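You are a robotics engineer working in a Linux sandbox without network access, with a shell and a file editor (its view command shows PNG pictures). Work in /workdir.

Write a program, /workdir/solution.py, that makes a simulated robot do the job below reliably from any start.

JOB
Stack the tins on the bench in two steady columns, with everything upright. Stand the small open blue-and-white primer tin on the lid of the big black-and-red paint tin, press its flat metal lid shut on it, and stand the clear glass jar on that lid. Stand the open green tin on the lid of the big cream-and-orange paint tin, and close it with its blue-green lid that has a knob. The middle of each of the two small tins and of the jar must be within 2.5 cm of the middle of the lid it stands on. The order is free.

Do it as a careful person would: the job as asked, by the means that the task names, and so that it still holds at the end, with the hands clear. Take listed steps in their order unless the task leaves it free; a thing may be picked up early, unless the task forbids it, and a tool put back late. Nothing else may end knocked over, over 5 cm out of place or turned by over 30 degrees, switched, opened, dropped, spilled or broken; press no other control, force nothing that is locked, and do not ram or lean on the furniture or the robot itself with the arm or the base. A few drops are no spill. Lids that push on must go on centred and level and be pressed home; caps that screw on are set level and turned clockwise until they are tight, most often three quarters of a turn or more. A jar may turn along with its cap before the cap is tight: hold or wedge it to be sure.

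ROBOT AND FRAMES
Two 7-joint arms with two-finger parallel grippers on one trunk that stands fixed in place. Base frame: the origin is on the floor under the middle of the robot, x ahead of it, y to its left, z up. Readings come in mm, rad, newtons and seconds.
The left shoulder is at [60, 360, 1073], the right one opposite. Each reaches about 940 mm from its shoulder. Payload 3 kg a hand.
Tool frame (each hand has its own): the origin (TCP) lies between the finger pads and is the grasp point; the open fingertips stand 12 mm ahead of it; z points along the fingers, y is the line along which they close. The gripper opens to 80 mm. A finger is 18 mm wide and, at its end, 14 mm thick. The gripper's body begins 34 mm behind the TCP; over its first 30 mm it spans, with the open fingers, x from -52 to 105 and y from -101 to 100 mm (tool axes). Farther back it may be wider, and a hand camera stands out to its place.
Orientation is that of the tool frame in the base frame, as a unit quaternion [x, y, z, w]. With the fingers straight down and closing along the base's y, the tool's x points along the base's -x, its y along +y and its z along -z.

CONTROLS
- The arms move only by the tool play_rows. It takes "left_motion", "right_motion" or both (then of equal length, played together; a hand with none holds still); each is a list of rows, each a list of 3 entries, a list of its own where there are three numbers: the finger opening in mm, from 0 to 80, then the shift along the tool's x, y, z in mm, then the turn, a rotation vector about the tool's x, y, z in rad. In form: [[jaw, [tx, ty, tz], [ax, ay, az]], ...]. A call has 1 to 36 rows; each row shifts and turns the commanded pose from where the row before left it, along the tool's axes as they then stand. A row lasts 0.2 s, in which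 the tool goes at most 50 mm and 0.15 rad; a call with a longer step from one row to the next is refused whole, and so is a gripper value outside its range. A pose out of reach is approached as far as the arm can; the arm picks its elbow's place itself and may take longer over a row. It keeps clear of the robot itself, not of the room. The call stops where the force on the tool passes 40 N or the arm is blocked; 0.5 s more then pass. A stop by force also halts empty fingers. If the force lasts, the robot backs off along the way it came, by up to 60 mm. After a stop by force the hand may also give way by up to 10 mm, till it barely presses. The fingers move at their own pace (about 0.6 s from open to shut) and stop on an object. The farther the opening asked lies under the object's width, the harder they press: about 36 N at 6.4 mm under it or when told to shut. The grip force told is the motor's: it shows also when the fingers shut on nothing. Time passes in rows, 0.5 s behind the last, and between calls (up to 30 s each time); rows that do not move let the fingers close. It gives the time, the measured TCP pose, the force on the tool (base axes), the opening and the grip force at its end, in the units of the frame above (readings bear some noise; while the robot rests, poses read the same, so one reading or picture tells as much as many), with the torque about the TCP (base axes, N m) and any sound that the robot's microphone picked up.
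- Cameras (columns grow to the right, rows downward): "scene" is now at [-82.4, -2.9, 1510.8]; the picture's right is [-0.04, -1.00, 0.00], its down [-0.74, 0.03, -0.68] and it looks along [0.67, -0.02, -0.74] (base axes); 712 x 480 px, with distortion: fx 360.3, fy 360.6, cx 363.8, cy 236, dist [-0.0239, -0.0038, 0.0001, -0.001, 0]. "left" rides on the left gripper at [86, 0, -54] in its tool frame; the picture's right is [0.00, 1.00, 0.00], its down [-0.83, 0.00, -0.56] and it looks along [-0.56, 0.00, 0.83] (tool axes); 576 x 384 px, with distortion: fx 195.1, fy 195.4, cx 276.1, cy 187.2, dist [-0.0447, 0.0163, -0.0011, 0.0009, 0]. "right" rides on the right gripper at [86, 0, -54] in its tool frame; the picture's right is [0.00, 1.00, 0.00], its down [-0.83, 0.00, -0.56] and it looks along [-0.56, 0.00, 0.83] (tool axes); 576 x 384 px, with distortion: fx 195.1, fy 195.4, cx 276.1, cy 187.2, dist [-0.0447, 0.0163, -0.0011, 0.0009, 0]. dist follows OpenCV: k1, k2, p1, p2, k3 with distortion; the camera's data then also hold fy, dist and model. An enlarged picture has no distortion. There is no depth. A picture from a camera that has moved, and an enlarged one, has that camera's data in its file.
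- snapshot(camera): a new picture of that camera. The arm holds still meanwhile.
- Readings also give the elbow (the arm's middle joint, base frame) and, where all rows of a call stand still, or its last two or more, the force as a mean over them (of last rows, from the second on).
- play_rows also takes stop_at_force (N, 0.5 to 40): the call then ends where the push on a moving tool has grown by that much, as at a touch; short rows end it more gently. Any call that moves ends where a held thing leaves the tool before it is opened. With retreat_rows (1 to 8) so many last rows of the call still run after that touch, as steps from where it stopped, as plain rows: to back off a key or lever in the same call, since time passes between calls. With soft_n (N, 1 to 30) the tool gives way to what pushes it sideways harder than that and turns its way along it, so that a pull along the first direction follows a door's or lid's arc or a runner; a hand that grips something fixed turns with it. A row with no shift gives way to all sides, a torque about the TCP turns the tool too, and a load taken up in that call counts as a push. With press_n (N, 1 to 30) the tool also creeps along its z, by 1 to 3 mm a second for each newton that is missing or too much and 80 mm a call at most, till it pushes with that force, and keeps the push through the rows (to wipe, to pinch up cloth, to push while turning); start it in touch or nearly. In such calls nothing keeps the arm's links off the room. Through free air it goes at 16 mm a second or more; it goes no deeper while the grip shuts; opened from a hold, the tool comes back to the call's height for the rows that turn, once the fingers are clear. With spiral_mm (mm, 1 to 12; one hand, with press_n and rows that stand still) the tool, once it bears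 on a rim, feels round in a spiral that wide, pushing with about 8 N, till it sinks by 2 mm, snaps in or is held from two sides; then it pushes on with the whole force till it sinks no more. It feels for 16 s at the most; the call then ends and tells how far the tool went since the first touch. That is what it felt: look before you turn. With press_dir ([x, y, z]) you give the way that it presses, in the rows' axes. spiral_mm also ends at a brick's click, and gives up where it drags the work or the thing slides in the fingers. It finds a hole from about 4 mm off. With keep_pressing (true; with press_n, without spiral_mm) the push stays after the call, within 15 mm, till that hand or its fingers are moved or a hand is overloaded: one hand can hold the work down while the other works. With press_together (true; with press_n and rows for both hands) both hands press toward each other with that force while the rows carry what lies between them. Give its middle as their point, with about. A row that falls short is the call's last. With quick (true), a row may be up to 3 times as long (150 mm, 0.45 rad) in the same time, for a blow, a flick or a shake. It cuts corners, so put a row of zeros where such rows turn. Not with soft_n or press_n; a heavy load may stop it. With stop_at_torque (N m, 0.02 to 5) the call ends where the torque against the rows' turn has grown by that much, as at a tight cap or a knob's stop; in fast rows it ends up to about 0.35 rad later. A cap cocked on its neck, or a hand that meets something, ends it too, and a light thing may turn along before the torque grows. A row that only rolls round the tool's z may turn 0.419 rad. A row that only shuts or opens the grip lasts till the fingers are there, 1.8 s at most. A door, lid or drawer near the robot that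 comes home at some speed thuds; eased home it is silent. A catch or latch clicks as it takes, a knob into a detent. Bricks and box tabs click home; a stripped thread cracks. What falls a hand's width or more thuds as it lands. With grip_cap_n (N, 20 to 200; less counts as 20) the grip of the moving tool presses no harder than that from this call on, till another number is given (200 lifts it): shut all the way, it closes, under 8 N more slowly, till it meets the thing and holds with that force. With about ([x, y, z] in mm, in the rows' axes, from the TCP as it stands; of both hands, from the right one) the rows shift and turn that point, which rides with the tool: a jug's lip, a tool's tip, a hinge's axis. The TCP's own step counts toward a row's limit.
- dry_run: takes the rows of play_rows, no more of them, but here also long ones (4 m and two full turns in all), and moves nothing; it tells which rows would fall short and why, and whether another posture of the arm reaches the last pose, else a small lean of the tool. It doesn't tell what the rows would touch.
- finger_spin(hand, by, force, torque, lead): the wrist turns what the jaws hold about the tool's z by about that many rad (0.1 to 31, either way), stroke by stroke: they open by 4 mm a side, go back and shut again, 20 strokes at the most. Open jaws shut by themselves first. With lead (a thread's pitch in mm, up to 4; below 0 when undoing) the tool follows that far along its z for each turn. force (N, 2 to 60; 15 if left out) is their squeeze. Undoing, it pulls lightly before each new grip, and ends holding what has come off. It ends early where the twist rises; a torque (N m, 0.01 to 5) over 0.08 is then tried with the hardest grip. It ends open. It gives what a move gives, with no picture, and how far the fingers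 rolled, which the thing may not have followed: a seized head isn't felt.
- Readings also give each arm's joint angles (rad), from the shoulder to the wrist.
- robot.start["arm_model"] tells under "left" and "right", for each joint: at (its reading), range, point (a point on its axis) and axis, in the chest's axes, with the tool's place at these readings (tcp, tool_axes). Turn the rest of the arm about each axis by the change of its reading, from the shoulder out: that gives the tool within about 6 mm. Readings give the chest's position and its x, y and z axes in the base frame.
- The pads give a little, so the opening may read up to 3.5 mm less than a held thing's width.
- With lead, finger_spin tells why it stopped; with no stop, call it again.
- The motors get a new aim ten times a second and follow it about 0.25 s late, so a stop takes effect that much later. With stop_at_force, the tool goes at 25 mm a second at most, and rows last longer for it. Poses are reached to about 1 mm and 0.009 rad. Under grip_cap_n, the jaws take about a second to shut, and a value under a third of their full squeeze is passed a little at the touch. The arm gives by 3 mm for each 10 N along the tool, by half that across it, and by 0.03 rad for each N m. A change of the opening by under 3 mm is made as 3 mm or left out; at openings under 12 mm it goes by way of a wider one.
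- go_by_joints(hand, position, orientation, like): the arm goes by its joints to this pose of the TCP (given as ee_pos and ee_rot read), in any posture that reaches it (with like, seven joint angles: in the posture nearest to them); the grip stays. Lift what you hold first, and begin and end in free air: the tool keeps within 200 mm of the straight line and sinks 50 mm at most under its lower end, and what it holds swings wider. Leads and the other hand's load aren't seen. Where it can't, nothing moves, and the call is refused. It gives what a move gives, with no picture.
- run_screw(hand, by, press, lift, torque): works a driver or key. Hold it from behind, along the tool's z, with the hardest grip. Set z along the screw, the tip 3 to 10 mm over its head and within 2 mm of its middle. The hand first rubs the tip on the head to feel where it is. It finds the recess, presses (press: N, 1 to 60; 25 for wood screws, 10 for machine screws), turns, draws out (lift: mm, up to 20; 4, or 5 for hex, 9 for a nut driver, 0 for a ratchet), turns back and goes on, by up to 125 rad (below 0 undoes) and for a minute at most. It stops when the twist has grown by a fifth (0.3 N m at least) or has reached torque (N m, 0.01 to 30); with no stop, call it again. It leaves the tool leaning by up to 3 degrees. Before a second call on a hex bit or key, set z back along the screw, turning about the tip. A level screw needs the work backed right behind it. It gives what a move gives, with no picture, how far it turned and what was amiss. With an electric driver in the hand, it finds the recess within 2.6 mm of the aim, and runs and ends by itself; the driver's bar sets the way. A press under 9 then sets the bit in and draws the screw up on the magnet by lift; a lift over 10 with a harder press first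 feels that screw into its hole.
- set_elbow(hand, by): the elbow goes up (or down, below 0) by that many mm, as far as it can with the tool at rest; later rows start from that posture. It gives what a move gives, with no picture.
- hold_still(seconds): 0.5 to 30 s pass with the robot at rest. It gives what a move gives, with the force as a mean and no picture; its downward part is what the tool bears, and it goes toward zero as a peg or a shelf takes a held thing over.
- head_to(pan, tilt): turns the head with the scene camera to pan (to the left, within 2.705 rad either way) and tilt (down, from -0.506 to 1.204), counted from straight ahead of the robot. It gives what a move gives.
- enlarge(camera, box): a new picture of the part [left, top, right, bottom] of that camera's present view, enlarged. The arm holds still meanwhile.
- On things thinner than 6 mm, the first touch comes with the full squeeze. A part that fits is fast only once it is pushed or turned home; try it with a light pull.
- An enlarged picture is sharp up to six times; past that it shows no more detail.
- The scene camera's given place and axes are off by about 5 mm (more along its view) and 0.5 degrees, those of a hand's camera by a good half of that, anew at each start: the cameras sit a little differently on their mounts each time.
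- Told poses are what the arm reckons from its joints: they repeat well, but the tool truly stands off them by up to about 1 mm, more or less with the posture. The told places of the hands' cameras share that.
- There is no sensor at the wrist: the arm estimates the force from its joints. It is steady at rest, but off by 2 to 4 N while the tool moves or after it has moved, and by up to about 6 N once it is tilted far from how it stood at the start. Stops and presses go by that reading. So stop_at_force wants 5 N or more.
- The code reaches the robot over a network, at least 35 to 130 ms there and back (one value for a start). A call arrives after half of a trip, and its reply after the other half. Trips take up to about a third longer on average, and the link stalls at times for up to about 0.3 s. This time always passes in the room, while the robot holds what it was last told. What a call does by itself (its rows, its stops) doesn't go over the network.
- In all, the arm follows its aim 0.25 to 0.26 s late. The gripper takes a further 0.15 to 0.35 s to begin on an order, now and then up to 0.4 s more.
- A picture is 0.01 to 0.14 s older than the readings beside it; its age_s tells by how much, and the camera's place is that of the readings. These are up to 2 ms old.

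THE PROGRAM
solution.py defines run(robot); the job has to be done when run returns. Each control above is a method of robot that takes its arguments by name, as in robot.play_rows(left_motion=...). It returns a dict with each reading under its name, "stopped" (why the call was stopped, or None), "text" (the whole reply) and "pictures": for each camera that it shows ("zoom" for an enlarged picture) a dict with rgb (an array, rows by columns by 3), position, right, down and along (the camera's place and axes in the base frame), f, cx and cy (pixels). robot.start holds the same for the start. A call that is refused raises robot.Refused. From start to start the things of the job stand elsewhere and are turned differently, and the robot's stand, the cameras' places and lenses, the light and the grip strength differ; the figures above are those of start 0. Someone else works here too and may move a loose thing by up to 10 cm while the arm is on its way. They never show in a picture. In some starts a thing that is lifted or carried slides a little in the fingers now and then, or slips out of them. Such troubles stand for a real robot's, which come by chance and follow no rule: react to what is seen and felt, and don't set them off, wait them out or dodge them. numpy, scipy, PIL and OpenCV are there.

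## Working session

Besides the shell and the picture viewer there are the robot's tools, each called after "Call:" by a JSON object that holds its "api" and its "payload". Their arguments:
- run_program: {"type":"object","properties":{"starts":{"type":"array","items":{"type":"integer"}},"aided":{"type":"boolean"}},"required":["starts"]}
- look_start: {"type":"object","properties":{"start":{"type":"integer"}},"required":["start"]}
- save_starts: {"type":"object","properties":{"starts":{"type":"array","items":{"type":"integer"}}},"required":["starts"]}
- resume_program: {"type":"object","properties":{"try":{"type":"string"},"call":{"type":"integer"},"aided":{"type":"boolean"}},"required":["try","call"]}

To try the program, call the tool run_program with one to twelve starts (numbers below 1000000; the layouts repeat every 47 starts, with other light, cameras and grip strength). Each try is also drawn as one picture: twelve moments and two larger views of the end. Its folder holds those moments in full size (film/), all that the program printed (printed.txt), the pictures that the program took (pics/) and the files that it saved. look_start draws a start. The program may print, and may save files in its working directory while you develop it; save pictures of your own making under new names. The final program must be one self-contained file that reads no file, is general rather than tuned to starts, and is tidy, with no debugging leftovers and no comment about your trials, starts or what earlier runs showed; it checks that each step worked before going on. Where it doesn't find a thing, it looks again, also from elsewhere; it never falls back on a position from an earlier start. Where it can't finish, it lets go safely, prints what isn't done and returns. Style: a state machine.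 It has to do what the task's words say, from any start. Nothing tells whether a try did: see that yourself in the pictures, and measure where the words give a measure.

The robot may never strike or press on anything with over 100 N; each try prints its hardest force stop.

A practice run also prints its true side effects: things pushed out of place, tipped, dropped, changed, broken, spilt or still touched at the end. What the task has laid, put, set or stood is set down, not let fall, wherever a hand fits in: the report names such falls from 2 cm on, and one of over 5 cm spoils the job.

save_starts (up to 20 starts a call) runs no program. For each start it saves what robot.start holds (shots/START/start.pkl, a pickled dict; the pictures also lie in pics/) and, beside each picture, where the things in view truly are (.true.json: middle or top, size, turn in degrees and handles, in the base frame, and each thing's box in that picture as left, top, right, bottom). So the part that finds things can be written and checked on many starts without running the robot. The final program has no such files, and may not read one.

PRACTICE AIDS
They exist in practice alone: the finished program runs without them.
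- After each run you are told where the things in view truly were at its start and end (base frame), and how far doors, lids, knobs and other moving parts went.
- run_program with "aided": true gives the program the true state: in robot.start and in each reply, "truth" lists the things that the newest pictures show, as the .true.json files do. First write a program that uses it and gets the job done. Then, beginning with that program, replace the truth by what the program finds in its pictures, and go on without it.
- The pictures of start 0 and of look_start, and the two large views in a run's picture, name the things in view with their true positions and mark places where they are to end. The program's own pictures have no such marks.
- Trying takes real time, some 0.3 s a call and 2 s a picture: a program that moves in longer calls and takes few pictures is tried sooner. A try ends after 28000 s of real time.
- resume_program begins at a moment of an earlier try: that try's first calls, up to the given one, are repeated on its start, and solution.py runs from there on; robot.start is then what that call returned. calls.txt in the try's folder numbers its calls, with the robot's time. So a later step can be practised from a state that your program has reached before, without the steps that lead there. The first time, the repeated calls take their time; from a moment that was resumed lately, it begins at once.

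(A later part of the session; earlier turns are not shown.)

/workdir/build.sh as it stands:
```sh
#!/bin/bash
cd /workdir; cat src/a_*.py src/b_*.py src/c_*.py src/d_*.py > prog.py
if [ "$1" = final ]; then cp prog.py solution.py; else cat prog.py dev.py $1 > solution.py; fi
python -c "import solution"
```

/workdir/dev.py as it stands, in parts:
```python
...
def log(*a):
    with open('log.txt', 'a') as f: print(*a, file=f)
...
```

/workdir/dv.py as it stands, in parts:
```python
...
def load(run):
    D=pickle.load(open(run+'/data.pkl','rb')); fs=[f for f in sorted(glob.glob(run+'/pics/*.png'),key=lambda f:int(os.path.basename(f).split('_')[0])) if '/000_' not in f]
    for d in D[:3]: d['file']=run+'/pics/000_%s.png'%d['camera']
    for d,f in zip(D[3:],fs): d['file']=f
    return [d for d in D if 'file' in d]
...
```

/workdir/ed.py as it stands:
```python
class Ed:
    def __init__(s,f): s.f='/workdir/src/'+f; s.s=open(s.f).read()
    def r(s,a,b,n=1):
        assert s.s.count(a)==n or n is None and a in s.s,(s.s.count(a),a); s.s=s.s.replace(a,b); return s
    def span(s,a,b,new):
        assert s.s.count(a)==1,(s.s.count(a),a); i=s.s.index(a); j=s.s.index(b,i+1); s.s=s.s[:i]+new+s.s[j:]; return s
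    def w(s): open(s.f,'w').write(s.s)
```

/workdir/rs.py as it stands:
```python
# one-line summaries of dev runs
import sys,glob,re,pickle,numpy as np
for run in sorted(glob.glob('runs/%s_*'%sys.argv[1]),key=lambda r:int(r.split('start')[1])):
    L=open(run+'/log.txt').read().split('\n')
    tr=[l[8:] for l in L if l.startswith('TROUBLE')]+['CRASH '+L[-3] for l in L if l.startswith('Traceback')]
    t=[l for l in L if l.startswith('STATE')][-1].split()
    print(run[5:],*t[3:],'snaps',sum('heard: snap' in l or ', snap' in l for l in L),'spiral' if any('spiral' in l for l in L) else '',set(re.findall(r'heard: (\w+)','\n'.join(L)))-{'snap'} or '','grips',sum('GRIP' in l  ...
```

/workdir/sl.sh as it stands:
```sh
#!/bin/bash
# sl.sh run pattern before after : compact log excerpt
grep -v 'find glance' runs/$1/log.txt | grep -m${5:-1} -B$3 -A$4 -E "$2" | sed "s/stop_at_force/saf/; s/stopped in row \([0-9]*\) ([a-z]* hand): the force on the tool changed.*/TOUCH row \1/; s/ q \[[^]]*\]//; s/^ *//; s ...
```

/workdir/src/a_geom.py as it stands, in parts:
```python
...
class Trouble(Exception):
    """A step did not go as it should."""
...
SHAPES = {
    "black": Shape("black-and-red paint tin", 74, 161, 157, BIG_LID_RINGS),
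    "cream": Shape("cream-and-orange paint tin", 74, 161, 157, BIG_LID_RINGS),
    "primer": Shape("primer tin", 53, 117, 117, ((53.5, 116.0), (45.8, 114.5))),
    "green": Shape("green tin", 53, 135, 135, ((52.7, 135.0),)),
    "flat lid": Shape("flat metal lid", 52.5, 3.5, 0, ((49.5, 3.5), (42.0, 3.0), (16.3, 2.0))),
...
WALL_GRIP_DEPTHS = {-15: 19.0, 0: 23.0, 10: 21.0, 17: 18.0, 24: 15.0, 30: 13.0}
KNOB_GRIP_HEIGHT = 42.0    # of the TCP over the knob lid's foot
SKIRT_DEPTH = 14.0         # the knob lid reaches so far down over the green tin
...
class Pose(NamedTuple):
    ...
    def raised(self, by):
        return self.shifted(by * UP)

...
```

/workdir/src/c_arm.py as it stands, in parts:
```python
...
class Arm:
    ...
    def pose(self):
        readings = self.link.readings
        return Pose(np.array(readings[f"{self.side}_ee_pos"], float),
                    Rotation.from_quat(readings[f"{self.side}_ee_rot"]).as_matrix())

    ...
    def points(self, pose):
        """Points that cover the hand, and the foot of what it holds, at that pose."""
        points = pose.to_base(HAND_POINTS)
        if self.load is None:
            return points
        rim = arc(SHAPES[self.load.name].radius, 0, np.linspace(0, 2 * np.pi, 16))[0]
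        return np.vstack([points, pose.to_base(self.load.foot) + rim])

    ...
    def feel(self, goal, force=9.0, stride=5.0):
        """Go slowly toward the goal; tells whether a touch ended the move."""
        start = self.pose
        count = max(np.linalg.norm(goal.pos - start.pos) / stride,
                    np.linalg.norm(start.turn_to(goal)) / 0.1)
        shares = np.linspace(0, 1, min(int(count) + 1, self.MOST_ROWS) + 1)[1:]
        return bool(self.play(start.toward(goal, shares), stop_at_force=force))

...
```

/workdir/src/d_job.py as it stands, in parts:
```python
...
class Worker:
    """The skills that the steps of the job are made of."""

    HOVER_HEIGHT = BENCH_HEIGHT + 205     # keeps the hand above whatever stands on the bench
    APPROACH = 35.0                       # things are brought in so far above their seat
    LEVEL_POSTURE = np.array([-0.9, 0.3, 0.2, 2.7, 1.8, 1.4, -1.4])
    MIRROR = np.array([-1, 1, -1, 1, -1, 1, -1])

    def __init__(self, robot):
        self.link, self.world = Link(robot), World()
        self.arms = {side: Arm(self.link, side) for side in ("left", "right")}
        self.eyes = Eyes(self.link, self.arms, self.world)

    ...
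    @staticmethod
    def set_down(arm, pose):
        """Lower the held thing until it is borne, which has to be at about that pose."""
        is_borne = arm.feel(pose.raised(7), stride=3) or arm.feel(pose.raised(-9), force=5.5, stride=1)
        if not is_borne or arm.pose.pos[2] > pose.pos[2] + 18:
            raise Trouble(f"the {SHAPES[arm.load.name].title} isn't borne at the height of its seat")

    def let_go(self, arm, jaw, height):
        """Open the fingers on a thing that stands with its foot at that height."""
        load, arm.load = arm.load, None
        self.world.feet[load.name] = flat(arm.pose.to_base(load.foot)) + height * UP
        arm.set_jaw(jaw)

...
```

```bash
cd /workdir && cp prog.py old/prog_v017.py; python rs.py 017; cat > carry.py <<'E'
# per carry: grip width, and true tilt / slide of the held thing just before set-down
import sys,glob,re,pickle,numpy as np
for run in sorted(glob.glob('runs/%s_*'%sys.argv[1]),key=lambda r:int(r.split('start')[1])):
    o=[]
    for d in pickle.load(open(run+'/data.pkl','rb')):
        if 'check_support' in d['by']:
            k=list(d['bodies'])[-1]; t=d['truth'].get(k); H={'primer':117,'green':135,'jar':110,'knob lid':44,'flat lid':3.5}[k]
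            if t: o.append('%s %d° %s'%(k[:4],t['tilt'],(np.array(t['centre'])-d['bodies'][k]-[0,0,H/2]).round().astype(int).tolist()))
    L=open(run+'/log.txt').read()
    print(run[9:],' | '.join(o),'creepstops',len(re.findall(r"'stop_at_force': 9.0}.*stopped",L)))
E
python carry.py 017; grep -h -A25 'GRIP primer' runs/017_*/log.txt | grep -o ' w [0-9]\.[0-9] [0-9.]*' | tr '\n' ' '
```

```text
017_start4 t=403 rss=200 sys=1 cpu 16 snaps 2  {'thud'} grips 5 maxtilt 16 | cap_green the lid with the knob left the fingers
017_start7 t=354 rss=187 sys=1 cpu 16 snaps 2   grips 4 maxtilt 14 | 
017_start14 t=358 rss=187 sys=1 cpu 16 snaps 2   grips 4 maxtilt 14 | 
017_start15 t=369 rss=187 sys=1 cpu 16 snaps 2   grips 4 maxtilt 14 | 
017_start17 t=368 rss=187 sys=1 cpu 16 snaps 2   grips 5 maxtilt 14 | 
017_start22 t=355 rss=187 sys=1 cpu 16 snaps 2   grips 4 maxtilt 14 | 
017_start23 t=357 rss=187 sys=1 cpu 16 snaps 2   grips 4 maxtilt 14 | 
017_start24 t=352 rss=187 sys=1 cpu 17 snaps 2   grips 4 maxtilt 14 | 
start4 prim 3° [0, 2, -2] | flat 0° [-1, 1, 0] | gree 1° [1, -1, -1] | knob 3° [-1, 1, -1] | jar 0° [1, 1, 1] creepstops 0
start7 prim 1° [0, 0, -3] | flat 0° [0, -2, 0] | gree 2° [1, 3, -13] | knob 2° [0, 0, -1] | jar 0° [0, -2, 0] creepstops 1
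start14 prim 9° [2, 5, -7] | flat 0° [1, 0, 0] | gree 2° [0, 1, -1] | knob 0° [0, 0, 0] | jar 0° [0, 0, 0] creepstops 0
start15 prim 4° [2, 2, -4] | flat 0° [-1, 0, 0] | gree 2° [-1, 3, -3] | knob 0° [2, 2, 0] | jar 0° [1, 0, 0] creepstops 0
start17 prim 1° [0, 0, -1] | flat 0° [-1, 1, 0] | gree 1° [1, 3, -11] | knob 0° [1, 1, 0] | jar 1° [0, 0, 0] creepstops 0
start22 prim 6° [1, 3, -6] | flat 0° [-1, 0, -1] | gree 1° [2, -2, -1] | knob 0° [1, 0, -1] | jar 1° [-1, -3, -1] creepstops 0
start23 prim 0° [0, 0, -1] | flat 0° [-1, 1, 0] | gree 2° [-3, 2, -1] | knob 0° [1, 1, 0] | jar 0° [1, -2, -1] creepstops 0
start24 prim 1° [1, 1, -1] | flat 0° [-1, -1, 0] | gree 1° [-1, 1, 0] | knob 0° [2, 1, 0] | jar 1° [0, -2, 0] creepstops 0
 w 4.2 22.0  w 6.0 22.0  w 5.9 22.6  w 5.9 22.1  w 4.8 22.1  w 4.2 22.1  w 3.0 23.6  w 4.0 24.2  w 4.3 24.0  w 4.3 24.3  w 4.0 23.9  w 3.3 24.3  w 4.6 35.2  w 4.6 35.3  w 4.6 34.9  w 4.6 35.2  w 4.6 34.8  w 4.3 35.0  w 4.3 23.2  w 5.5 23.5  w 5.5 22.9  w 5.5 23.0  w 5.1 22.9  w 4.7 23.2  w 3.7 36.4  w 3.7 36.0  w 3.7 36.1  w 3.7 35.8  w 3.7 35.6  w 3.7 35.4  w 5.1 44.5  w 5.1 43.6  w 5.1 44.2  w 5.1 44.2  w 5.1 43.6  w 5.1 43.7  w 4.0 45.1  w 4.2 45.5  w 4.3 44.8  w 4.3 44.9  w 4.3 44.7  w 4.2 44.8  w 4.3 43.2  w 3.6 42.7  w 3.6 43.3  w 3.6 42.7  w 3.6 43.1  w 3.6 42.8 
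```

```bash
cd /workdir && python - <<'E'
from ed import Ed
e=Ed('d_job.py')
e.r('APPROACH = 35.0 ','APPROACH = 50.0 ')
e.span('    def set_down(arm','    def let_go(self','''    def set_down(arm, pose):
        """Lower the held thing until it is borne; a touch well above the pose has to be felt twice."""
        is_borne = (all(arm.feel(pose.raised(7), force=7, stride=3) for _ in range(2))
                    or arm.feel(pose.raised(-9), force=5.5, stride=1))
        if not is_borne or arm.pose.pos[2] > pose.pos[2] + MOST_SAG + 12:
            raise Trouble(f"the {SHAPES[arm.load.name].title} isn't borne at the height of its seat")

''')
e.w()
Ed('a_geom.py').r('''KNOB_GRIP_HEIGHT = 42.0''','''MOST_SAG = 20.0            # a held thing may come to hang so much lower than it was taken
KNOB_GRIP_HEIGHT = 42.0''').w()
Ed('c_arm.py').r('.radius, 0, np.linspace(0, 2 * np.pi, 16))','.radius, -MOST_SAG, np.linspace(0, 2 * np.pi, 16))').w()
E
./build.sh; cat > vp.py <<'E'
import sys,glob,re,pickle,numpy as np
o=[]
for run in sorted(glob.glob('runs/%s_*/data.pkl'%sys.argv[1])):
    D=pickle.load(open(run,'rb'))
    a=[d for d in D if 'lay' in d['by']][-1]; d=[d for d in D if 'press_shut' in d['by']][0]; T=d['truth']
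    o.append('%s:%.0f/%.0f'%(run.split('/')[1][9:],np.hypot(*np.subtract(T['flat lid']['centre'],T['primer']['centre'])[:2]),np.hypot(*np.subtract(a['truth']['primer']['centre'],T['primer']['centre'])[:2])))
print('start:lid off tin/tin pushed',*o)
E
python vp.py '01[3-7]'; ./sl.sh 017_start14 'STATE lay_flat' 0 48 | sed 's/ T \[[^]]*\]//' | cut -c1-120
```

```text
start:lid off tin/tin pushed 15:2/0 16:2/1 25:0/0 30:1/1 32:1/0 4:1/0 43:1/4 9:1/0 15:1/0 16:1/1 25:1/0 30:3/1 4:0/1 43:0/0 1:1/0 10:1/1 11:0/0 13:2/0 3:0/1 5:1/0 6:1/1 8:1/2 12:2/1 14:1/0 17:1/3 18:1/4 19:1/0 20:1/1 21:1/0 7:1/1 14:1/0 15:1/0 17:1/1 22:1/0 23:1/0 24:1/1 4:1/1 7:0/0
STATE lay_flat_lid #81 t=131 rss=187 sys=1 cpu 13
#83 134.9 l play 16  [365.6, 536.4, 1252.4] F [1.4, -0.7, -1.2] w 29.1 0.0 
#84 137.9 l go_b 0  [375.3, 481.8, 893.9] F [2.1, -1.3, 0.1] w 29.1 0.0 
#86 139.1 l play 2  [375.4, 481.7, 893.9] F [2.6, -1.7, -0.2] w 29.1 0.1 
#87 145.1 l play 27 {'saf': 9.0} [375.8, 481.3, 763.9] F [0.4, -0.7, 1.3] w 29.1 0.1 
#88 147.0 l play 6 {'saf': 7} [397.6, 460.6, 763.8] F [1, -1.9, 1.1] w 29.1 0.1 
#89 148.6 l play 3  [397.6, 460.6, 763.9] F [1, -1.7, 1.3] w 3.0 21.2 
#90 149.8 l play 3  [397.4, 460.3, 788.6] F [3.4, 0.3, 0.6] w 3.0 22.3 
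TRUE flat lid [445, 439, 764] -> [444, 439, 789] tilt 0 [786, 791]
#92 155.9 l play 26  [396.4, 459.5, 1108.5] F [3.7, -0.3, 0.3] w 3.0 21.6 
TRUE flat lid [444, 439, 789] -> [443, 439, 1109] tilt 0 [1107, 1111]
#93 162.7 l play 31  [594.2, 128.8, 1108.1] F [0.7, 0, 0.4] w 3.0 21.8 
TRUE flat lid [443, 439, 1109] -> [627, 89, 1108] tilt 0 [1106, 1110]
#94 164.2 l play 4  [594.3, 127.9, 1077.2] F [1.9, -0.5, -1.9] w 3.0 22.1 
TRUE flat lid [627, 89, 1108] -> [627, 88, 1077] tilt 0 [1076, 1079]
#95 fit primer 0.73 [-0.2 -0.5  0. ] err [-1.5 -0.4]
#96 166.9 l play 10 {'saf': 9.0} [594.4, 128.6, 1048.6] F [2.4, 0.4, -0.9] w 3.0 22.2 
TRUE flat lid [628, 88, 1077] -> [628, 89, 1049] tilt 0 [1047, 1051]
#97 169.8 l play 16 {'saf': 5.5} [594.1, 128.6, 1041.4] F [1.4, 0.2, 1.4] w 3.0 22.0 TOUCH row 11
TRUE flat lid [628, 89, 1049] -> [628, 89, 1042] tilt 0 [1040, 1044]
#98 171.2 l play 3  [594.1, 128.6, 1041.4] F [1.2, -0.1, 0.8] w 24.1 0.2 
#99 172.4 l play 3  [576.3, 175, 1041.1] F [0.5, 0.5, -0.9] w 24.1 0.1 
#100 176.9 l play 19  [571.5, 166.4, 1040.2] F [2.6, -2.8, -0.4] w 64.0 0.1 
#101 178.1 l play 3  [589.9, 142.2, 1040.3] F [1.3, 0.8, 0.2] w 64.0 0.1 
#102 182.1 l play 17 {'saf': 6} [608.4, 117.6, 1040.1] F [-0.8, 2.1, 0.3] w 64.1 0.7 
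TRUE flat lid [628, 89, 1042] -> [639, 74, 1042] tilt 0 [1040, 1044]
#103 183.4 l play 3  [583.4, 149.6, 1039.8] F [1.1, -0.1, -0.5] w 64.0 0.1 
#104 185.2 l play 6  [565.9, 174, 1169.9] F [1.5, -0.6, 0.5] w 64.0 0.0 
#105 189.1 l go_b 0  [363, 535.6, 1253.5] F [0.8, 1.1, -2.2] w 64.0 0.0 
world black[-0.1 -0.1] cream[0.1 0. ] green[-0.1  1. ] knob lid[0.8 0. ] timer[-0.4 -0.8] jar[ 1.4 -0. ] primer[-1.2  0.
STATE press_flat_lid #105 t=189 rss=187 sys=1 cpu 13
#107 194.1 l play 21  [625.8, 80.4, 1152.7] F [-0.3, 1.8, 0] w 64.0 0.1 
#108 find sight left flat lid 28 pitch 0.52 0.91 0.91 0.15 0.12 0.09 [ 638.8   73.5 1040. ] err [-0.2 -0.5]
#110 196.0 l play 4  [643.8, 70.8, 1096.6] F [1.7, -0.6, -2.1] w 0.0 17.5 
#111 198.2 l play 8 {'saf': 9.0} [643.8, 71.3, 1060.5] F [-0.1, 0.8, -0.1] w 0.0 16.9 
#112 201.7 l play 14 {'press_n': 26} [644, 71, 1056.6] F [-4.3, 4.1, 26.3] w 0.0 17.1  heard: snap
#113 202.9 l play 3  [644.3, 71.4, 1080.7] F [0.6, 0.3, -1] w 0.0 17.8 
world black[-0.1 -0.1] cream[0.1 0. ] green[-0.1  1. ] knob lid[0.8 0. ] timer[-0.4 -0.8] jar[ 1.4 -0. ] primer[-1.2 -0.
STATE stand_green #113 t=203 rss=187 sys=1 cpu 13
#115 204.1 l play 2  [643.8, 71.4, 1090.6] F [0.5, -0.5, -0.3] w 0.0 16.8 
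#116 209.1 l play 22  [363, 533.8, 1255] F [-0.7, 1.6, -1.1] w 0.0 17.2 
GRIP green right (10, -51, 114.0)
#119 214.4 r play 22  [665.8, -104.8, 1042.7] F [1.1, 1.5, 0.9] w 80.0 0.1 
#120 find sight right cream 28 pitch 0.87 0.93 0.93 [680.1 -99.5 762. ] err [0.1 0.5]
#122 217.7 r play 11  [487.5, -303.4, 974.9] F [-0.2, 2.3, -0.2] w 38.0 0.0 
#124 find sight right green 28 pitch 0.83 0.94 0.94 0.25 0.19 0.09 [ 475.4 -253.9  762. ] err [0.4 1.1]
#125 221.3 r play 12 {'saf': 9.0} [487.8, -303.5, 916.5] F [0.3, 3.5, 1.8] w 38.0 0.1 
#126 fit green 0.84 [0. 0. 0.] err [0.4 1.1]
#127 223.9 r play 9 {'saf': 9.0} [487.6, -302.9, 877] F [0.2, 2.5, -0.1] w 38.0 0.1 
```

```bash
cd /workdir && cat build.sh && wc -l src/*.py && cat src/a_geom.py src/b_view.py
```

```text
#!/bin/bash
cd /workdir; cat src/a_*.py src/b_*.py src/c_*.py src/d_*.py > prog.py
if [ "$1" = final ]; then cp prog.py solution.py; else cat prog.py dev.py $1 > solution.py; fi
python -c "import solution"
  220 src/a_geom.py
  235 src/b_view.py
  265 src/c_arm.py
  605 src/d_job.py
 1325 total
"""Stack the tins on the bench in two columns.

Lengths are in mm, forces in N and angles in degrees; places are in the base frame.
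Every thing of the job is an upright round body, placed by the middle of its foot.
"""
from collections import Counter
from contextlib import suppress
from enum import Enum, auto
from functools import cached_property
from itertools import product
from typing import NamedTuple

import cv2
import numpy as np
from scipy import ndimage
from scipy.optimize import least_squares
from scipy.spatial.transform import Rotation

UP = np.array([0.0, 0.0, 1.0])
BENCH_HEIGHT = 762.0


class Trouble(Exception):
    """A step did not go as it should."""


class OutOfReach(Trouble):
    """An arm can't go where it was sent, and has not moved."""


# ---------------------------------------------------------------------------- things

class Shape(NamedTuple):
    title: str
    radius: float
    height: float
    wall: float          # height of the straight side
    rings: tuple         # (radius, height) of the circles that show from above
    glass: bool = False

    @property
    def least_score(self):
        """A picture has to fit the outline better than this to show the thing."""
        return 0.38 if self.glass else 0.5


BIG_LID_RINGS = ((63.0, 161.0), (23.0, 160.0), (70.0, 161.0), (74.5, 157.0))
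SHAPES = {
    "black": Shape("black-and-red paint tin", 74, 161, 157, BIG_LID_RINGS),
    "cream": Shape("cream-and-orange paint tin", 74, 161, 157, BIG_LID_RINGS),
    "primer": Shape("primer tin", 53, 117, 117, ((53.5, 116.0), (45.8, 114.5))),
    "green": Shape("green tin", 53, 135, 135, ((52.7, 135.0),)),
    "flat lid": Shape("flat metal lid", 52.5, 3.5, 0, ((49.5, 3.5), (42.0, 3.0), (16.3, 2.0))),
    "knob lid": Shape("lid with the knob", 56, 44, 16, ((55.5, 16.0), (11.0, 40.0))),
    "timer": Shape("timer", 31, 58, 53, ((31.0, 53.0),)),
    "jar": Shape("glass jar", 36.8, 110, 110, ((36.7, 109.5),), glass=True),
}
SUPPORT = {"primer": "black", "flat lid": "primer", "jar": "flat lid",
           "green": "cream", "knob lid": "green"}

WALL_RADIUS = {"primer": 50.0, "green": 51.0, "jar": 35.5}   # where the fingers meet
# For each tilt of the hand, how deep the TCP can go under a rim with the palm still above it.
WALL_GRIP_DEPTHS = {-15: 19.0, 0: 23.0, 10: 21.0, 17: 18.0, 24: 15.0, 30: 13.0}
MOST_SAG = 20.0            # a held thing may come to hang so much lower than it was taken
KNOB_GRIP_HEIGHT = 42.0    # of the TCP over the knob lid's foot
SKIRT_DEPTH = 14.0         # the knob lid reaches so far down over the green tin
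LID_INSET = 23.0           # of the flat lid's middle from the bench's edge, for the pinch
PINCH_DEPTH = 14.5         # the fingertips reach so far over the flat lid
CENTRED = 17.0             # the job allows 25 mm; the rest is left for measuring errors


# -------------------------------------------------------------------------- geometry

def direction(angle):
    return np.array([np.cos(np.radians(angle)), np.sin(np.radians(angle)), 0.0])


def heading(vector):
    return float(np.degrees(np.arctan2(vector[1], vector[0])))


def flat(vector):
    return vector * [1, 1, 0]


def apart(a, b):
    """The level distance between two places."""
    return float(np.linalg.norm(flat(a - b)))


def leaning(angle, tilt):
    """Tool axes with the fingers down and their tips tilted toward the given heading."""
    turn = Rotation.from_euler("ZY", [angle, -tilt], degrees=True)
    return turn.as_matrix() @ np.diag([-1.0, 1.0, -1.0])


def level(angle, closing):
    """Tool axes with the fingers along the given heading, closing along the given line."""
    along = direction(angle)
    return np.column_stack([np.cross(closing, along), closing, along])


def arc(radius, height, angles):
    """Points of a level circle round the z axis, and its tangents there."""
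    cos, sin = np.cos(angles), np.sin(angles)
    return (np.column_stack([radius * cos, radius * sin, np.full_like(cos, height)]),
            np.column_stack([-sin, cos, np.zeros_like(cos)]))


def box_points(*spans):
    """Points that cover the surface of a box."""
    ticks = [np.linspace(low, high, 2 + int((high - low) / 22)) for low, high in spans]
    points = np.array(list(product(*ticks)))
    return points[(points[..., None] == np.array(spans)).any(axis=(1, 2))]


HAND_POINTS = np.vstack([
    box_points((-9, 9), (-36, 36), (-34, 12)),        # fingers
    box_points((-36, 36), (-101, 101), (-100, -34)),  # palm
    box_points((-52, 105), (-32, 32), (-100, -34)),   # camera and its bracket
    box_points((-50, 50), (-50, 50), (-260, -100)),   # wrist
])


class Pose(NamedTuple):
    pos: np.ndarray
    rot: np.ndarray

    def shifted(self, by):
        return Pose(self.pos + by, self.rot)

    def raised(self, by):
        return self.shifted(by * UP)

    def no_lower_than(self, height):
        return self.raised(max(0.0, height - self.pos[2]))

    def turned(self, pivot, axis, angle):
        turn = Rotation.from_rotvec(np.radians(angle) * axis).as_matrix()
        return Pose(pivot + turn @ (self.pos - pivot), turn @ self.rot)

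    def turn_to(self, other):
        """The rotation vector, in this pose's axes, that leads to the other pose."""
        return Rotation.from_matrix(self.rot.T @ other.rot).as_rotvec()

    def toward(self, other, shares):
        turns = Rotation.from_rotvec(np.outer(shares, self.turn_to(other))).as_matrix()
        return [Pose(self.pos + share * (other.pos - self.pos), self.rot @ turn)
                for share, turn in zip(shares, turns)]

    def to_base(self, points):
        return self.pos + points @ self.rot.T

    def to_tool(self, points):
        return (points - self.pos) @ self.rot


class Edge(NamedTuple):
    """The bench's front edge: a point on it and the heading across it, onto the bench."""
    point: np.ndarray
    angle: float

    def inset(self, points):
        return (points - self.point) @ direction(self.angle)


class World:
    """What is known of the things: where those stand that are in no hand, and which lids are shut."""

    def __init__(self):
        self.feet = {}
        self.shut = set()
        self.lost = {}       # places on the columns that are kept clear of until the thing is in hand

    def lose(self, name):
        if self.is_up(name):
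            self.lost[name] = self.feet[name]
        self.feet.pop(name, None)

    def note_shut(self, lid):
        """A lid that is shut tells where its tin stands."""
        self.shut.add(lid)
        self.feet[SUPPORT[lid]] = np.append(self.feet[lid][:2], self.feet[SUPPORT[lid]][2])

    def differs_from(self, feet):
        return any(apart(foot, feet[name]) > 20 for name, foot in self.feet.items())

    def top(self, name):
        return self.feet[name] + SHAPES[name].height * UP

    def seat(self, name):
        """Where the thing's foot is to end."""
        return self.top(SUPPORT[name]) - (SKIRT_DEPTH if name == "knob lid" else 0.0) * UP

    def is_up(self, name):
        return name in self.feet and self.feet[name][2] > BENCH_HEIGHT + 1

    def is_seated(self, name):
        return (self.is_up(name) and SUPPORT[name] in self.feet
                and apart(self.feet[name], self.seat(name)) < CENTRED)

    def can_stand(self, name, foot):
        """Could the thing stand there: well on its support, or on the bench and clear of the others?"""
        if foot[2] > BENCH_HEIGHT + 1 and SUPPORT[name] in self.feet:
            return apart(foot, self.seat(name)) < 0.6 * SHAPES[SUPPORT[name]].radius
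        return all(other == name or self.is_up(other)
                   or apart(place, foot) > 0.8 * (SHAPES[name].radius + SHAPES[other].radius)
                   for other, place in self.feet.items())

    def clearance(self, points, skip=()):
        """The least gap between the points and the things."""
        gap = np.inf
        for name, foot in (*self.feet.items(), *self.lost.items()):
            if name not in skip:
                offset = points - foot
                beside = np.hypot(offset[:, 0], offset[:, 1]) - SHAPES[name].radius
                gap = min(gap, np.maximum(beside, offset[:, 2] - SHAPES[name].height).min())
        return gap


# -------------------------------------------------------------------------- pictures

def structure(image, blur, pool):
    """The image's gradients as doubled-angle cosine, doubled-angle sine and energy."""
    image = cv2.GaussianBlur(image, (0, 0), blur)
    gx, gy = (cv2.Scharr(image, -1, dx, 1 - dx, scale=1 / 32) for dx in (1, 0))
    parts = [gx * gx - gy * gy, 2 * gx * gy, gx * gx + gy * gy]
    mean = np.full((1, 3), 1 / 3)
    return cv2.GaussianBlur(np.dstack([cv2.transform(part, mean) for part in parts]), (0, 0), pool)


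def edge_field(image, glass, seen=None):
    """How the edge at each pixel runs, as two harmonics that hardly depend on its contrast.

    Glass shows only by thin lines, so for it plain steps in brightness are played down.
    """
    seen = np.ones(image.shape[:2], bool) if seen is None else seen
    if glass:
        plain = cv2.medianBlur(np.clip(image - 10, 0, 255).astype(np.uint8), 9) + np.float32(10)
        tensor = structure(image - plain, 0.5, 1.8)
        floor = 0.4 * np.percentile(tensor[seen, 2], 40) + 0.6 * structure(plain, 0.5, 1.8)[..., 2]
    else:
        tensor = structure(image, 0.9, 0.9)
        floor = 1.5 * np.percentile(tensor[seen, 2], 40)
    cos, sin = (seen * tensor[..., i] / (tensor[..., 2] + floor + 0.05) for i in (0, 1))
    size = np.hypot(cos, sin) + 1e-6
    return np.dstack([cos, sin, (cos * cos - sin * sin) / size, 2 * cos * sin / size]).astype("f")


def harmonics(normal):
    """The pattern that scores 1 in an edge field on an edge with this normal (rad)."""
    return 0.5 * np.stack([wave(k * normal) for k in (2, 4) for wave in (np.cos, np.sin)], -1)


def ring_scores(field, radius):
    """How well a circle of this radius (pixels) round each pixel fits the edge field."""
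    ticks = np.arange(-int(radius) - 2, int(radius) + 3)
    x, y = np.meshgrid(ticks, ticks)
    weight = np.clip(1.5 - abs(np.hypot(x, y) - radius), 0, 1)
    kernel = (weight[..., None] / weight.sum() * harmonics(np.arctan2(y, x))).astype("f")
    return sum(cv2.filter2D(field[..., i], -1, kernel[..., i], borderType=cv2.BORDER_CONSTANT)
               for i in range(4))


def square_grid(middle, span, step):
    ticks = np.arange(-span, span + step / 2, step)
    x, y = np.meshgrid(ticks, ticks)
    return middle + np.dstack([x, y, np.zeros_like(x)])


def peaks(scores, grid, count, window):
    """The grid's places with the highest local maxima of the scores."""
    tops = (scores == ndimage.maximum_filter(scores, window)) & (scores > 0.03)
    return grid[tops][np.argsort(-scores[tops])[:count]]


def outline(shape, foot, eye):
    """The lines of a thing as seen from the eye, each as points from its foot, tangents and weight."""
    full_turn = np.linspace(0, 2 * np.pi, 120, endpoint=False)
    ray = foot + shape.height * UP - eye
    top_weight = np.clip(-3 * ray[2] / np.linalg.norm(ray) - 0.4, 0.1, 1) * (0.4 if shape.glass else 1)
    lines = [(*arc(*ring, full_turn), top_weight / len(shape.rings)) for ring in shape.rings]
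    if shape.wall and apart(eye, foot) > 1.15 * shape.radius:
        facing, half = np.radians(heading(eye - foot)), np.arccos(shape.radius / apart(eye, foot))
        bottom, tangents = arc(shape.radius, 0.5, facing + np.linspace(-half, half, 50))
        rise = np.outer(np.linspace(0.1, 0.9, 25) * shape.wall, UP)
        for end in bottom[[0, -1]]:
            lines.append((end + rise, np.tile(UP, (25, 1)), 0.15 * half * min(1, shape.wall / 100)))
        if not shape.glass:
            lines.append((bottom, tangents, 0.25 * half))
    total = sum(weight for _, _, weight in lines)
    return [(points, tangents, weight / total) for points, tangents, weight in lines]


def remount(eye, axes, offset):
    """A camera's place and axes after a shift and a small turn (six numbers, in its own axes)."""
    return eye + offset[:3] @ axes, Rotation.from_rotvec(offset[3:]).as_matrix().T @ axes


class View:
    """One picture, with the geometry of its camera and the bodies that may hide things in it."""

    def __init__(self, camera, picture, offset, bodies):
        self.camera, self.rgb, self.bodies = camera, picture["rgb"], bodies
        self.told = (np.array(picture["position"], float),
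                     np.array([picture[axis] for axis in ("right", "down", "along")], float))
        self.eye, self.axes = remount(*self.told, offset)
        self.size = np.array(self.rgb.shape[1::-1])
        self.focal = np.array([picture["f"], picture.get("fy", picture["f"])])
        self.centre = np.array([picture["cx"], picture["cy"]])
        self.distortion = picture.get("dist", np.zeros(5))
        self.fields = {}

    @cached_property
    def tone(self):
        return np.sqrt(self.rgb.astype("f") + 10) * 16

    def project(self, points):
        local = (points - self.eye) @ self.axes.T
        x, y = (np.clip(local[..., i] / np.maximum(local[..., 2], 1e-3), -2.2, 2.2) for i in (0, 1))
        k1, k2, p1, p2, k3 = self.distortion
        r2 = np.minimum(x * x + y * y, 3.6)
        gain = 1 + r2 * (k1 + r2 * (k2 + r2 * k3)) + 2 * (p1 * y + p2 * x)
        return np.stack([x * gain + p2 * r2, y * gain + p1 * r2], -1) * self.focal + self.centre

    def covers(self, pixels):
        return ((pixels > 1) & (pixels < self.size - 2)).all(-1)

    def pitch(self, point):
        """The size of a pixel at that point."""
        return max((point - self.eye) @ self.axes[2], 20) / self.focal[0]

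    def shows(self, points, owner=None):
        """Which of the points are in the picture and behind no body other than their owner."""
        shown = self.covers(self.project(points))
        rays = points - self.eye
        length = (flat(rays) ** 2).sum(-1) + 1e-9
        for name, foot in self.bodies.items():
            if name != owner and not SHAPES[name].glass:
                shape, offset = SHAPES[name], flat(foot - self.eye)
                nearest = rays @ offset / length
                half = np.sqrt(np.maximum(nearest ** 2 - (offset @ offset - shape.radius ** 2) / length, 0))
                shares = np.clip([nearest - half, nearest + half], 0, 0.97)
                heights = self.eye[2] - foot[2] + shares * rays[..., 2]
                shown &= ~((shares[1] > shares[0]) & (heights.max(0) > 0) & (heights.min(0) < shape.wall))
        return shown

    def line_fit(self, points, tangents, glass=False):
        """How well the picture's edges follow the tangents at the points: 0 by chance, 1 at best."""
        if glass not in self.fields:
            self.fields[glass] = edge_field(self.tone, glass)
        pixels = self.project(points)
        along = self.project(points + tangents) - pixels
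        found = cv2.remap(self.fields[glass], pixels.astype("f"), None, cv2.INTER_LINEAR)
        return (found * harmonics(np.arctan2(along[..., 0], -along[..., 1]))).sum(-1)

    def ring_fit(self, shape, grid):
        """How well the shape's circles fit with its foot at each place of a level grid."""
        step = grid[0, 1, 0] - grid[0, 0, 0]
        blur = 0.4 * step / self.pitch(grid.mean((0, 1)) + shape.height * UP)
        tone = cv2.GaussianBlur(self.tone, (0, 0), blur) if blur > 0.5 else self.tone
        scores, plane, field = np.zeros(grid.shape[:2], "f"), -np.inf, None
        for radius, height in shape.rings:
            if abs(height - plane) > step:
                pixels, plane = self.project(grid + height * UP).astype("f"), height
                seen = self.covers(pixels)
                if not seen.any():
                    break
                plan = cv2.remap(tone, pixels, None, cv2.INTER_LINEAR, borderMode=cv2.BORDER_REPLICATE)
                field = edge_field(plan, shape.glass, seen)
            scores += ring_scores(field, radius / step)
        return scores / len(shape.rings)

    def fit(self, name, foot, span, least_shown=0.7):
        """Shift the thing's outline to where it fits best; gives the score and the foot.

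        Glass is easily mistaken, so a low power makes it score only if all of its lines show.
        """
        shape = SHAPES[name]
        power = 0.3 if shape.glass else 1.0
        lines = []
        for points, tangents, weight in outline(shape, foot, self.eye):
            shown = self.shows(foot + points, name)
            if shown.any():
                lines.append((points[shown], tangents[shown], weight * shown.mean()))
        if not lines:
            return 0.0, foot
        total = sum(weight for _, _, weight in lines)
        for reach in (span, 0.3 * span):
            feet = square_grid(foot, reach, reach / 4).reshape(-1, 1, 3)
            scores = sum(
                weight / total * self.line_fit(feet + points, tangents, shape.glass).mean(1).clip(0) ** power
                for points, tangents, weight in lines)
            foot = feet[scores.argmax(), 0]
        return float(scores.max() ** (1 / power) * min(1.0, total / least_shown)), foot

    def find(self, name, near, span):
        """The places within the span that look like the thing, as (score, foot), best first."""
        shape = SHAPES[name]
        step = float(np.clip(self.pitch(near + shape.height * UP), 0.7, 3.0))
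        grid = square_grid(near, span + shape.radius, step)
        scores = self.ring_fit(shape, grid) * (np.linalg.norm(grid - near, axis=-1) < span)
        fits = [self.fit(name, foot, 2.2 * step) for foot in peaks(scores, grid, 4, int(10 / step))]
        return sorted([*fits, self.fit(name, near, 8)], key=lambda fit: -fit[0])

    def label(self, name, foot):
        """The red, green and blue of the thing's near side, unrolled; rows run upward."""
        shape = SHAPES[name]
        angles = np.radians(heading(self.eye - foot)) + np.linspace(-1.25, 1.25, 60)
        side = np.array([arc(shape.radius, share * shape.wall, angles)[0]
                         for share in np.linspace(0.04, 0.94, 40)])
        colours = cv2.remap(self.rgb, self.project(foot + side).astype("f"), None, cv2.INTER_LINEAR)
        return np.moveaxis(colours + 4.0, -1, 0)


def red_band(label):
    """How much redder a label is at its top than near its foot."""
    redness = label[0] / label[1]
    return np.percentile(redness[33:39].mean(0), 92) / np.percentile(redness[3:12].mean(0), 92)


def greenness(label):
    return np.median((label[1] / np.sqrt(label[0] * label[2]))[15:])


LOOKALIKES = (("black", "cream", red_band), ("green", "primer", greenness))


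def likely_places(views, name, grid):
    """The few places of the grid where the views together best suggest the thing."""
    slack = int(round(16 / (grid[0, 1, 0] - grid[0, 0, 0]))) | 1
    total = sum(ndimage.maximum_filter(np.maximum(view.ring_fit(SHAPES[name], grid), 0), slack) ** 2
                for view in views)
    return peaks(cv2.GaussianBlur(np.sqrt(total), (0, 0), slack / 3), grid, 10, 3 * slack)


def find_edge(view, lid):
    """The bench's front edge: the first long straight line on the robot's side of the flat lid."""
    def line_scores(angle, offsets):
        along = direction(angle + 90)
        points = (lid - offsets[:, None, None] * direction(angle)
                  + np.linspace(-220, 220, 110)[:, None] * along)
        covered = view.covers(view.project(points)).sum(1)
        return view.line_fit(points, along).sum(1) / np.maximum(covered, 60)

    angles, offsets = np.arange(-70, 70, 0.5), np.arange(4.0, 220.0)
    scores = np.array([line_scores(angle, offsets) for angle in angles])
    strong = np.flatnonzero(scores.max(0) > max(0.5, 0.8 * scores.max()))
    if not len(strong):
        return None
    scores[:, strong[0] + 4:] = 0
    row, column = np.unravel_index(scores.argmax(), scores.shape)
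    return Edge(lid - offsets[column] * direction(angles[row]), angles[row])
```

```bash
cd /workdir && cat src/c_arm.py
```

```text
# ------------------------------------------------------------------------- the robot

class Link:
    """Calls the robot, keeps its latest readings and counts the lids that are shut by their sounds."""

    def __init__(self, robot):
        self.robot = robot
        self.readings = dict(robot.start)
        self.shut_lids = 0

    def call(self, control, **arguments):
        try:
            reply = getattr(self.robot, control)(**arguments)
        except self.robot.Refused as refusal:
            raise Trouble(f"{control} was refused: {refusal}") from refusal
        self.readings.update(reply)
        for line in reply["text"].splitlines():
            if line.startswith("heard"):
                self.shut_lids += line.count("snap") - line.count("pop")
        return reply


class Load(NamedTuple):
    name: str
    foot: np.ndarray     # in the tool's axes
    taken_at: Pose


class Arm:
    MOST_ROWS = 36
    EMPTY_WIDTH = 1.0

    def __init__(self, link, side):
        self.link, self.side = link, side
        self.outward = 1 if side == "left" else -1
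        start = link.readings
        self.shoulder = np.add(start["arm_model"][side]["point"][0], start["chest position"])
        self.home_posture = list(start[f"{side}_joint angles"])
        aside = 30 * self.outward
        self.rest = Pose(self.shoulder + 350 * direction(aside) + 180 * UP, leaning(aside, 0))
        self.jaw = 80.0
        self.is_level = False
        self.load = None

    @property
    def pose(self):
        readings = self.link.readings
        return Pose(np.array(readings[f"{self.side}_ee_pos"], float),
                    Rotation.from_quat(readings[f"{self.side}_ee_rot"]).as_matrix())

    @property
    def width(self):
        return self.link.readings[f"{self.side}_width"]

    def bearing(self, point):
        return heading(point - self.shoulder)

    def strain(self, pose):
        """A cost that grows as the wrist gets too far from the shoulder or too near to it."""
        reach = pose.to_tool(self.shoulder) + [0, 0, 207]
        stretch = np.hypot(np.hypot(reach[0], reach[1]) - 88, reach[2])
        return (max(0.0, stretch - 640, 250 - stretch) / 14) ** 2

    def points(self, pose):
        """Points that cover the hand, and the foot of what it holds, at that pose."""
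        points = pose.to_base(HAND_POINTS)
        if self.load is None:
            return points
        rim = arc(SHAPES[self.load.name].radius, -MOST_SAG, np.linspace(0, 2 * np.pi, 16))[0]
        return np.vstack([points, pose.to_base(self.load.foot) + rim])

    def rows(self, poses):
        """The rows that lead from the present pose through the given ones."""
        poses = [self.pose, *poses]
        return [[self.jaw, here.to_tool(there.pos).tolist(), here.turn_to(there).tolist()]
                for here, there in zip(poses, poses[1:])]

    def reaches(self, *poses):
        reply = self.link.call("dry_run", **{f"{self.side}_motion": self.rows(poses)})
        return "fall short" not in reply["text"]

    def play(self, poses, **options):
        """Go through the poses, a row for each; gives the reason if the robot stopped early."""
        reply = self.link.call("play_rows", **{f"{self.side}_motion": self.rows(poses)}, **options)
        if self.load and (self.width < self.EMPTY_WIDTH or "left the tool" in str(reply["stopped"])):
            title, self.load = SHAPES[self.load.name].title, None
            raise Trouble(f"the {title} left the fingers")
        return reply["stopped"]

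    def move(self, *goals):
        """Go straight from goal to goal through free air, starting and stopping gently."""
        stride, swing = (13.0, 0.06) if self.load else (28.0, 0.09)
        for goal in goals:
            start = self.pose
            length = max(np.linalg.norm(goal.pos - start.pos) / stride,
                         np.linalg.norm(start.turn_to(goal)) / swing)
            legs = int(length / (self.MOST_ROWS - 3)) + 1
            times = np.linspace(0, 1, int(length / legs) + 3)[1:]
            for stop in start.toward(goal, np.arange(1, legs + 1) / legs):
                stopped = self.play(self.pose.toward(stop, times * times * (3 - 2 * times)))
                if stopped:
                    raise Trouble(f"the {self.side} arm stopped: {stopped}")

    def feel(self, goal, force=9.0, stride=5.0):
        """Go slowly toward the goal; tells whether a touch ended the move."""
        start = self.pose
        count = max(np.linalg.norm(goal.pos - start.pos) / stride,
                    np.linalg.norm(start.turn_to(goal)) / 0.1)
        shares = np.linspace(0, 1, min(int(count) + 1, self.MOST_ROWS) + 1)[1:]
        return bool(self.play(start.toward(goal, shares), stop_at_force=force))

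    def creep(self, goal):
        """Go slowly to a goal where nothing should be in the way; a single stop may be a misreading."""
        for _ in range(2):
            if not self.feel(goal) or np.linalg.norm(self.pose.pos - goal.pos) < 4:
                return
        raise Trouble(f"the {self.side} hand met something")

    def press(self, force, poses, **options):
        """Push down with that force while going through the poses."""
        self.play(poses, press_n=force, press_dir=(-UP @ self.pose.rot).tolist(), **options)

    def set_jaw(self, width):
        self.jaw = float(width)
        self.play([self.pose] * 3)

    def swing_to(self, goal, posture):
        """Go by the joints, into the posture nearest to the given one."""
        reply = self.link.call("go_by_joints", hand=self.side, position=goal.pos.tolist(),
                               orientation=Rotation.from_matrix(goal.rot).as_quat().tolist(),
                               like=list(posture))
        if reply["stopped"]:
            raise Trouble(f"the {self.side} arm stopped: {reply['stopped']}")


class Sighting(NamedTuple):
    """A camera's line of sight to the middle of a thing's first ring."""
    name: str
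    camera: str
    told: tuple          # the camera's place and axes as the robot gave them
    ray: np.ndarray      # in the camera's axes
    height: float
    pitch: float


class Eyes:
    """Takes pictures and enters what they show in the world."""

    def __init__(self, link, arms, world):
        self.link, self.arms, self.world = link, arms, world
        pictures = link.readings["pictures"]
        self.offsets = {camera: np.zeros(6) for camera in pictures}
        self.latest = {}
        self.sightings = []
        self.labels = {}
        for camera, picture in pictures.items():
            self.keep(camera, picture)

    def carrier(self, camera):
        return self.arms[camera].pose if camera in self.arms else Pose(np.zeros(3), np.eye(3))

    def view(self, camera, picture):
        held = {arm.load.name: arm.pose.to_base(arm.load.foot) for arm in self.arms.values() if arm.load}
        return View(camera, picture, self.offsets[camera], {**self.world.feet, **held})

    def keep(self, camera, picture):
        view = self.view(camera, picture)
        self.latest[camera] = view, self.carrier(camera)
        return view

    def whole(self, camera):
        return self.keep(camera, self.link.call("snapshot", camera=camera)["pictures"][camera])

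    def enlarged(self, camera, foot, radius, height):
        """A view that is filled by an upright cylinder, with pixels of half a mm at the least."""
        rims = [arc(radius, z, np.linspace(0, 2 * np.pi, 24))[0] for z in (0, height)]
        view, then = self.latest[camera]
        points = then.to_base(self.carrier(camera).to_tool(foot + np.vstack(rims)))
        pixels = view.project(points)
        low, high = np.clip([pixels.min(0), pixels.max(0)], 0, view.size)
        size = view.size * max(((high - low) / view.size).max(), 0.2, 0.5 / view.pitch(points[24:].mean(0)))
        if size[0] > 0.9 * view.size[0]:
            return self.whole(camera)
        corner = np.clip((low + high - size) / 2, 0, view.size - size)
        box = [int(value) for value in (*corner, *(corner + size))]
        return self.view(camera, self.link.call("enlarge", camera=camera, box=box)["pictures"]["zoom"])

    def match(self, view, name, near, span, leeway=0.0):
        """Where the view shows the thing within the span, if it does."""
        shape = SHAPES[name]
        for score, foot in view.find(name, near, span):
            if score > shape.least_score - leeway and self.world.can_stand(name, foot):
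                ring = foot + shape.rings[0][1] * UP
                self.sightings.append(Sighting(name, view.camera, view.told, view.axes @ (ring - view.eye),
                                               ring[2], view.pitch(ring)))
                self.labels[name] = view.label(name, foot)
                return foot
        return None

    def sight(self, camera, name, near, span, leeway=0.0):
        """Look closely for the thing near a place; tells whether it is there."""
        shape = SHAPES[name]
        view = self.enlarged(camera, near, shape.radius + span, shape.height)
        foot = self.match(view, name, near, span, leeway)
        if foot is not None:
            self.world.feet[name] = foot
        return foot is not None

    def confirms(self, view, name):
        """Does the view show the thing at its known place, if only in part?"""
        return view.fit(name, self.world.feet[name], 5, least_shown=0.2)[0] > SHAPES[name].least_score - 0.1

    def glance(self, camera):
        """Follow up the things on the bench that are in the camera's view."""
        view = self.whole(camera)
        for name, old in list(self.world.feet.items()):
            top = self.world.top(name)
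            steep = view.eye[2] - top[2] > 0.35 * apart(view.eye, top)
            if steep and not self.world.is_up(name) and view.shows(top[None], name)[0]:
                foot = self.match(view, name, old, 30)
                if foot is None and not SHAPES[name].glass:
                    foot = self.match(view, name, old, 125)
                if foot is not None and apart(foot, old) > 8:
                    self.world.feet[name] = foot
        return view

    def sort_lookalikes(self):
        """Tell the tins of like shape apart by their colours, and swap those that are mixed up."""
        feet, labels = self.world.feet, self.labels
        for one, other, trait in LOOKALIKES:
            on_bench = all(name in feet and not self.world.is_up(name) for name in (one, other))
            if on_bench and trait(labels[one]) < trait(labels[other]):
                feet[one], feet[other] = feet[other], feet[one]
                labels[one], labels[other] = labels[other], labels[one]
                self.sightings = [seen for seen in self.sightings if seen.name not in (one, other)]
                for name in (one, other):
                    self.sight("scene", name, feet[name], 40)

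    def calibrate(self):
        """Work out how the cameras sit on their mounts, such that all sightings agree."""
        cameras, names = list(self.offsets), sorted({seen.name for seen in self.sightings})

        def unpack(values):
            offsets, places = np.split(values, [6 * len(cameras)])
            return (dict(zip(cameras, offsets.reshape(-1, 6) * spreads)),
                    dict(zip(names, places.reshape(-1, 2))))

        def misfit(values):
            offsets, places = unpack(values)
            errors = [values[:6 * len(cameras)]]
            for seen in self.sightings:
                eye, axes = remount(*seen.told, offsets[seen.camera])
                ray = seen.ray @ axes
                doubt = 0.3 + (0.4 * seen.pitch + 0.2) * (ray @ ray) / ray[2] ** 2
                error = ((eye + ray * (seen.height - eye[2]) / ray[2])[:2] - places[seen.name]) / doubt
                errors.append(error / (1 + error @ error / 4) ** 0.35)
            return np.concatenate(errors)

        spreads = np.outer([1 if camera in self.arms else 2 for camera in cameras], [2.5] * 3 + [0.004] * 3)
        guess = np.concatenate([np.zeros(spreads.size), *(self.world.feet[name][:2] for name in names)])
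        self.offsets, places = unpack(least_squares(misfit, guess, max_nfev=30).x)
        for name, place in places.items():
            self.world.feet[name] = np.append(place, self.world.feet[name][2])
```

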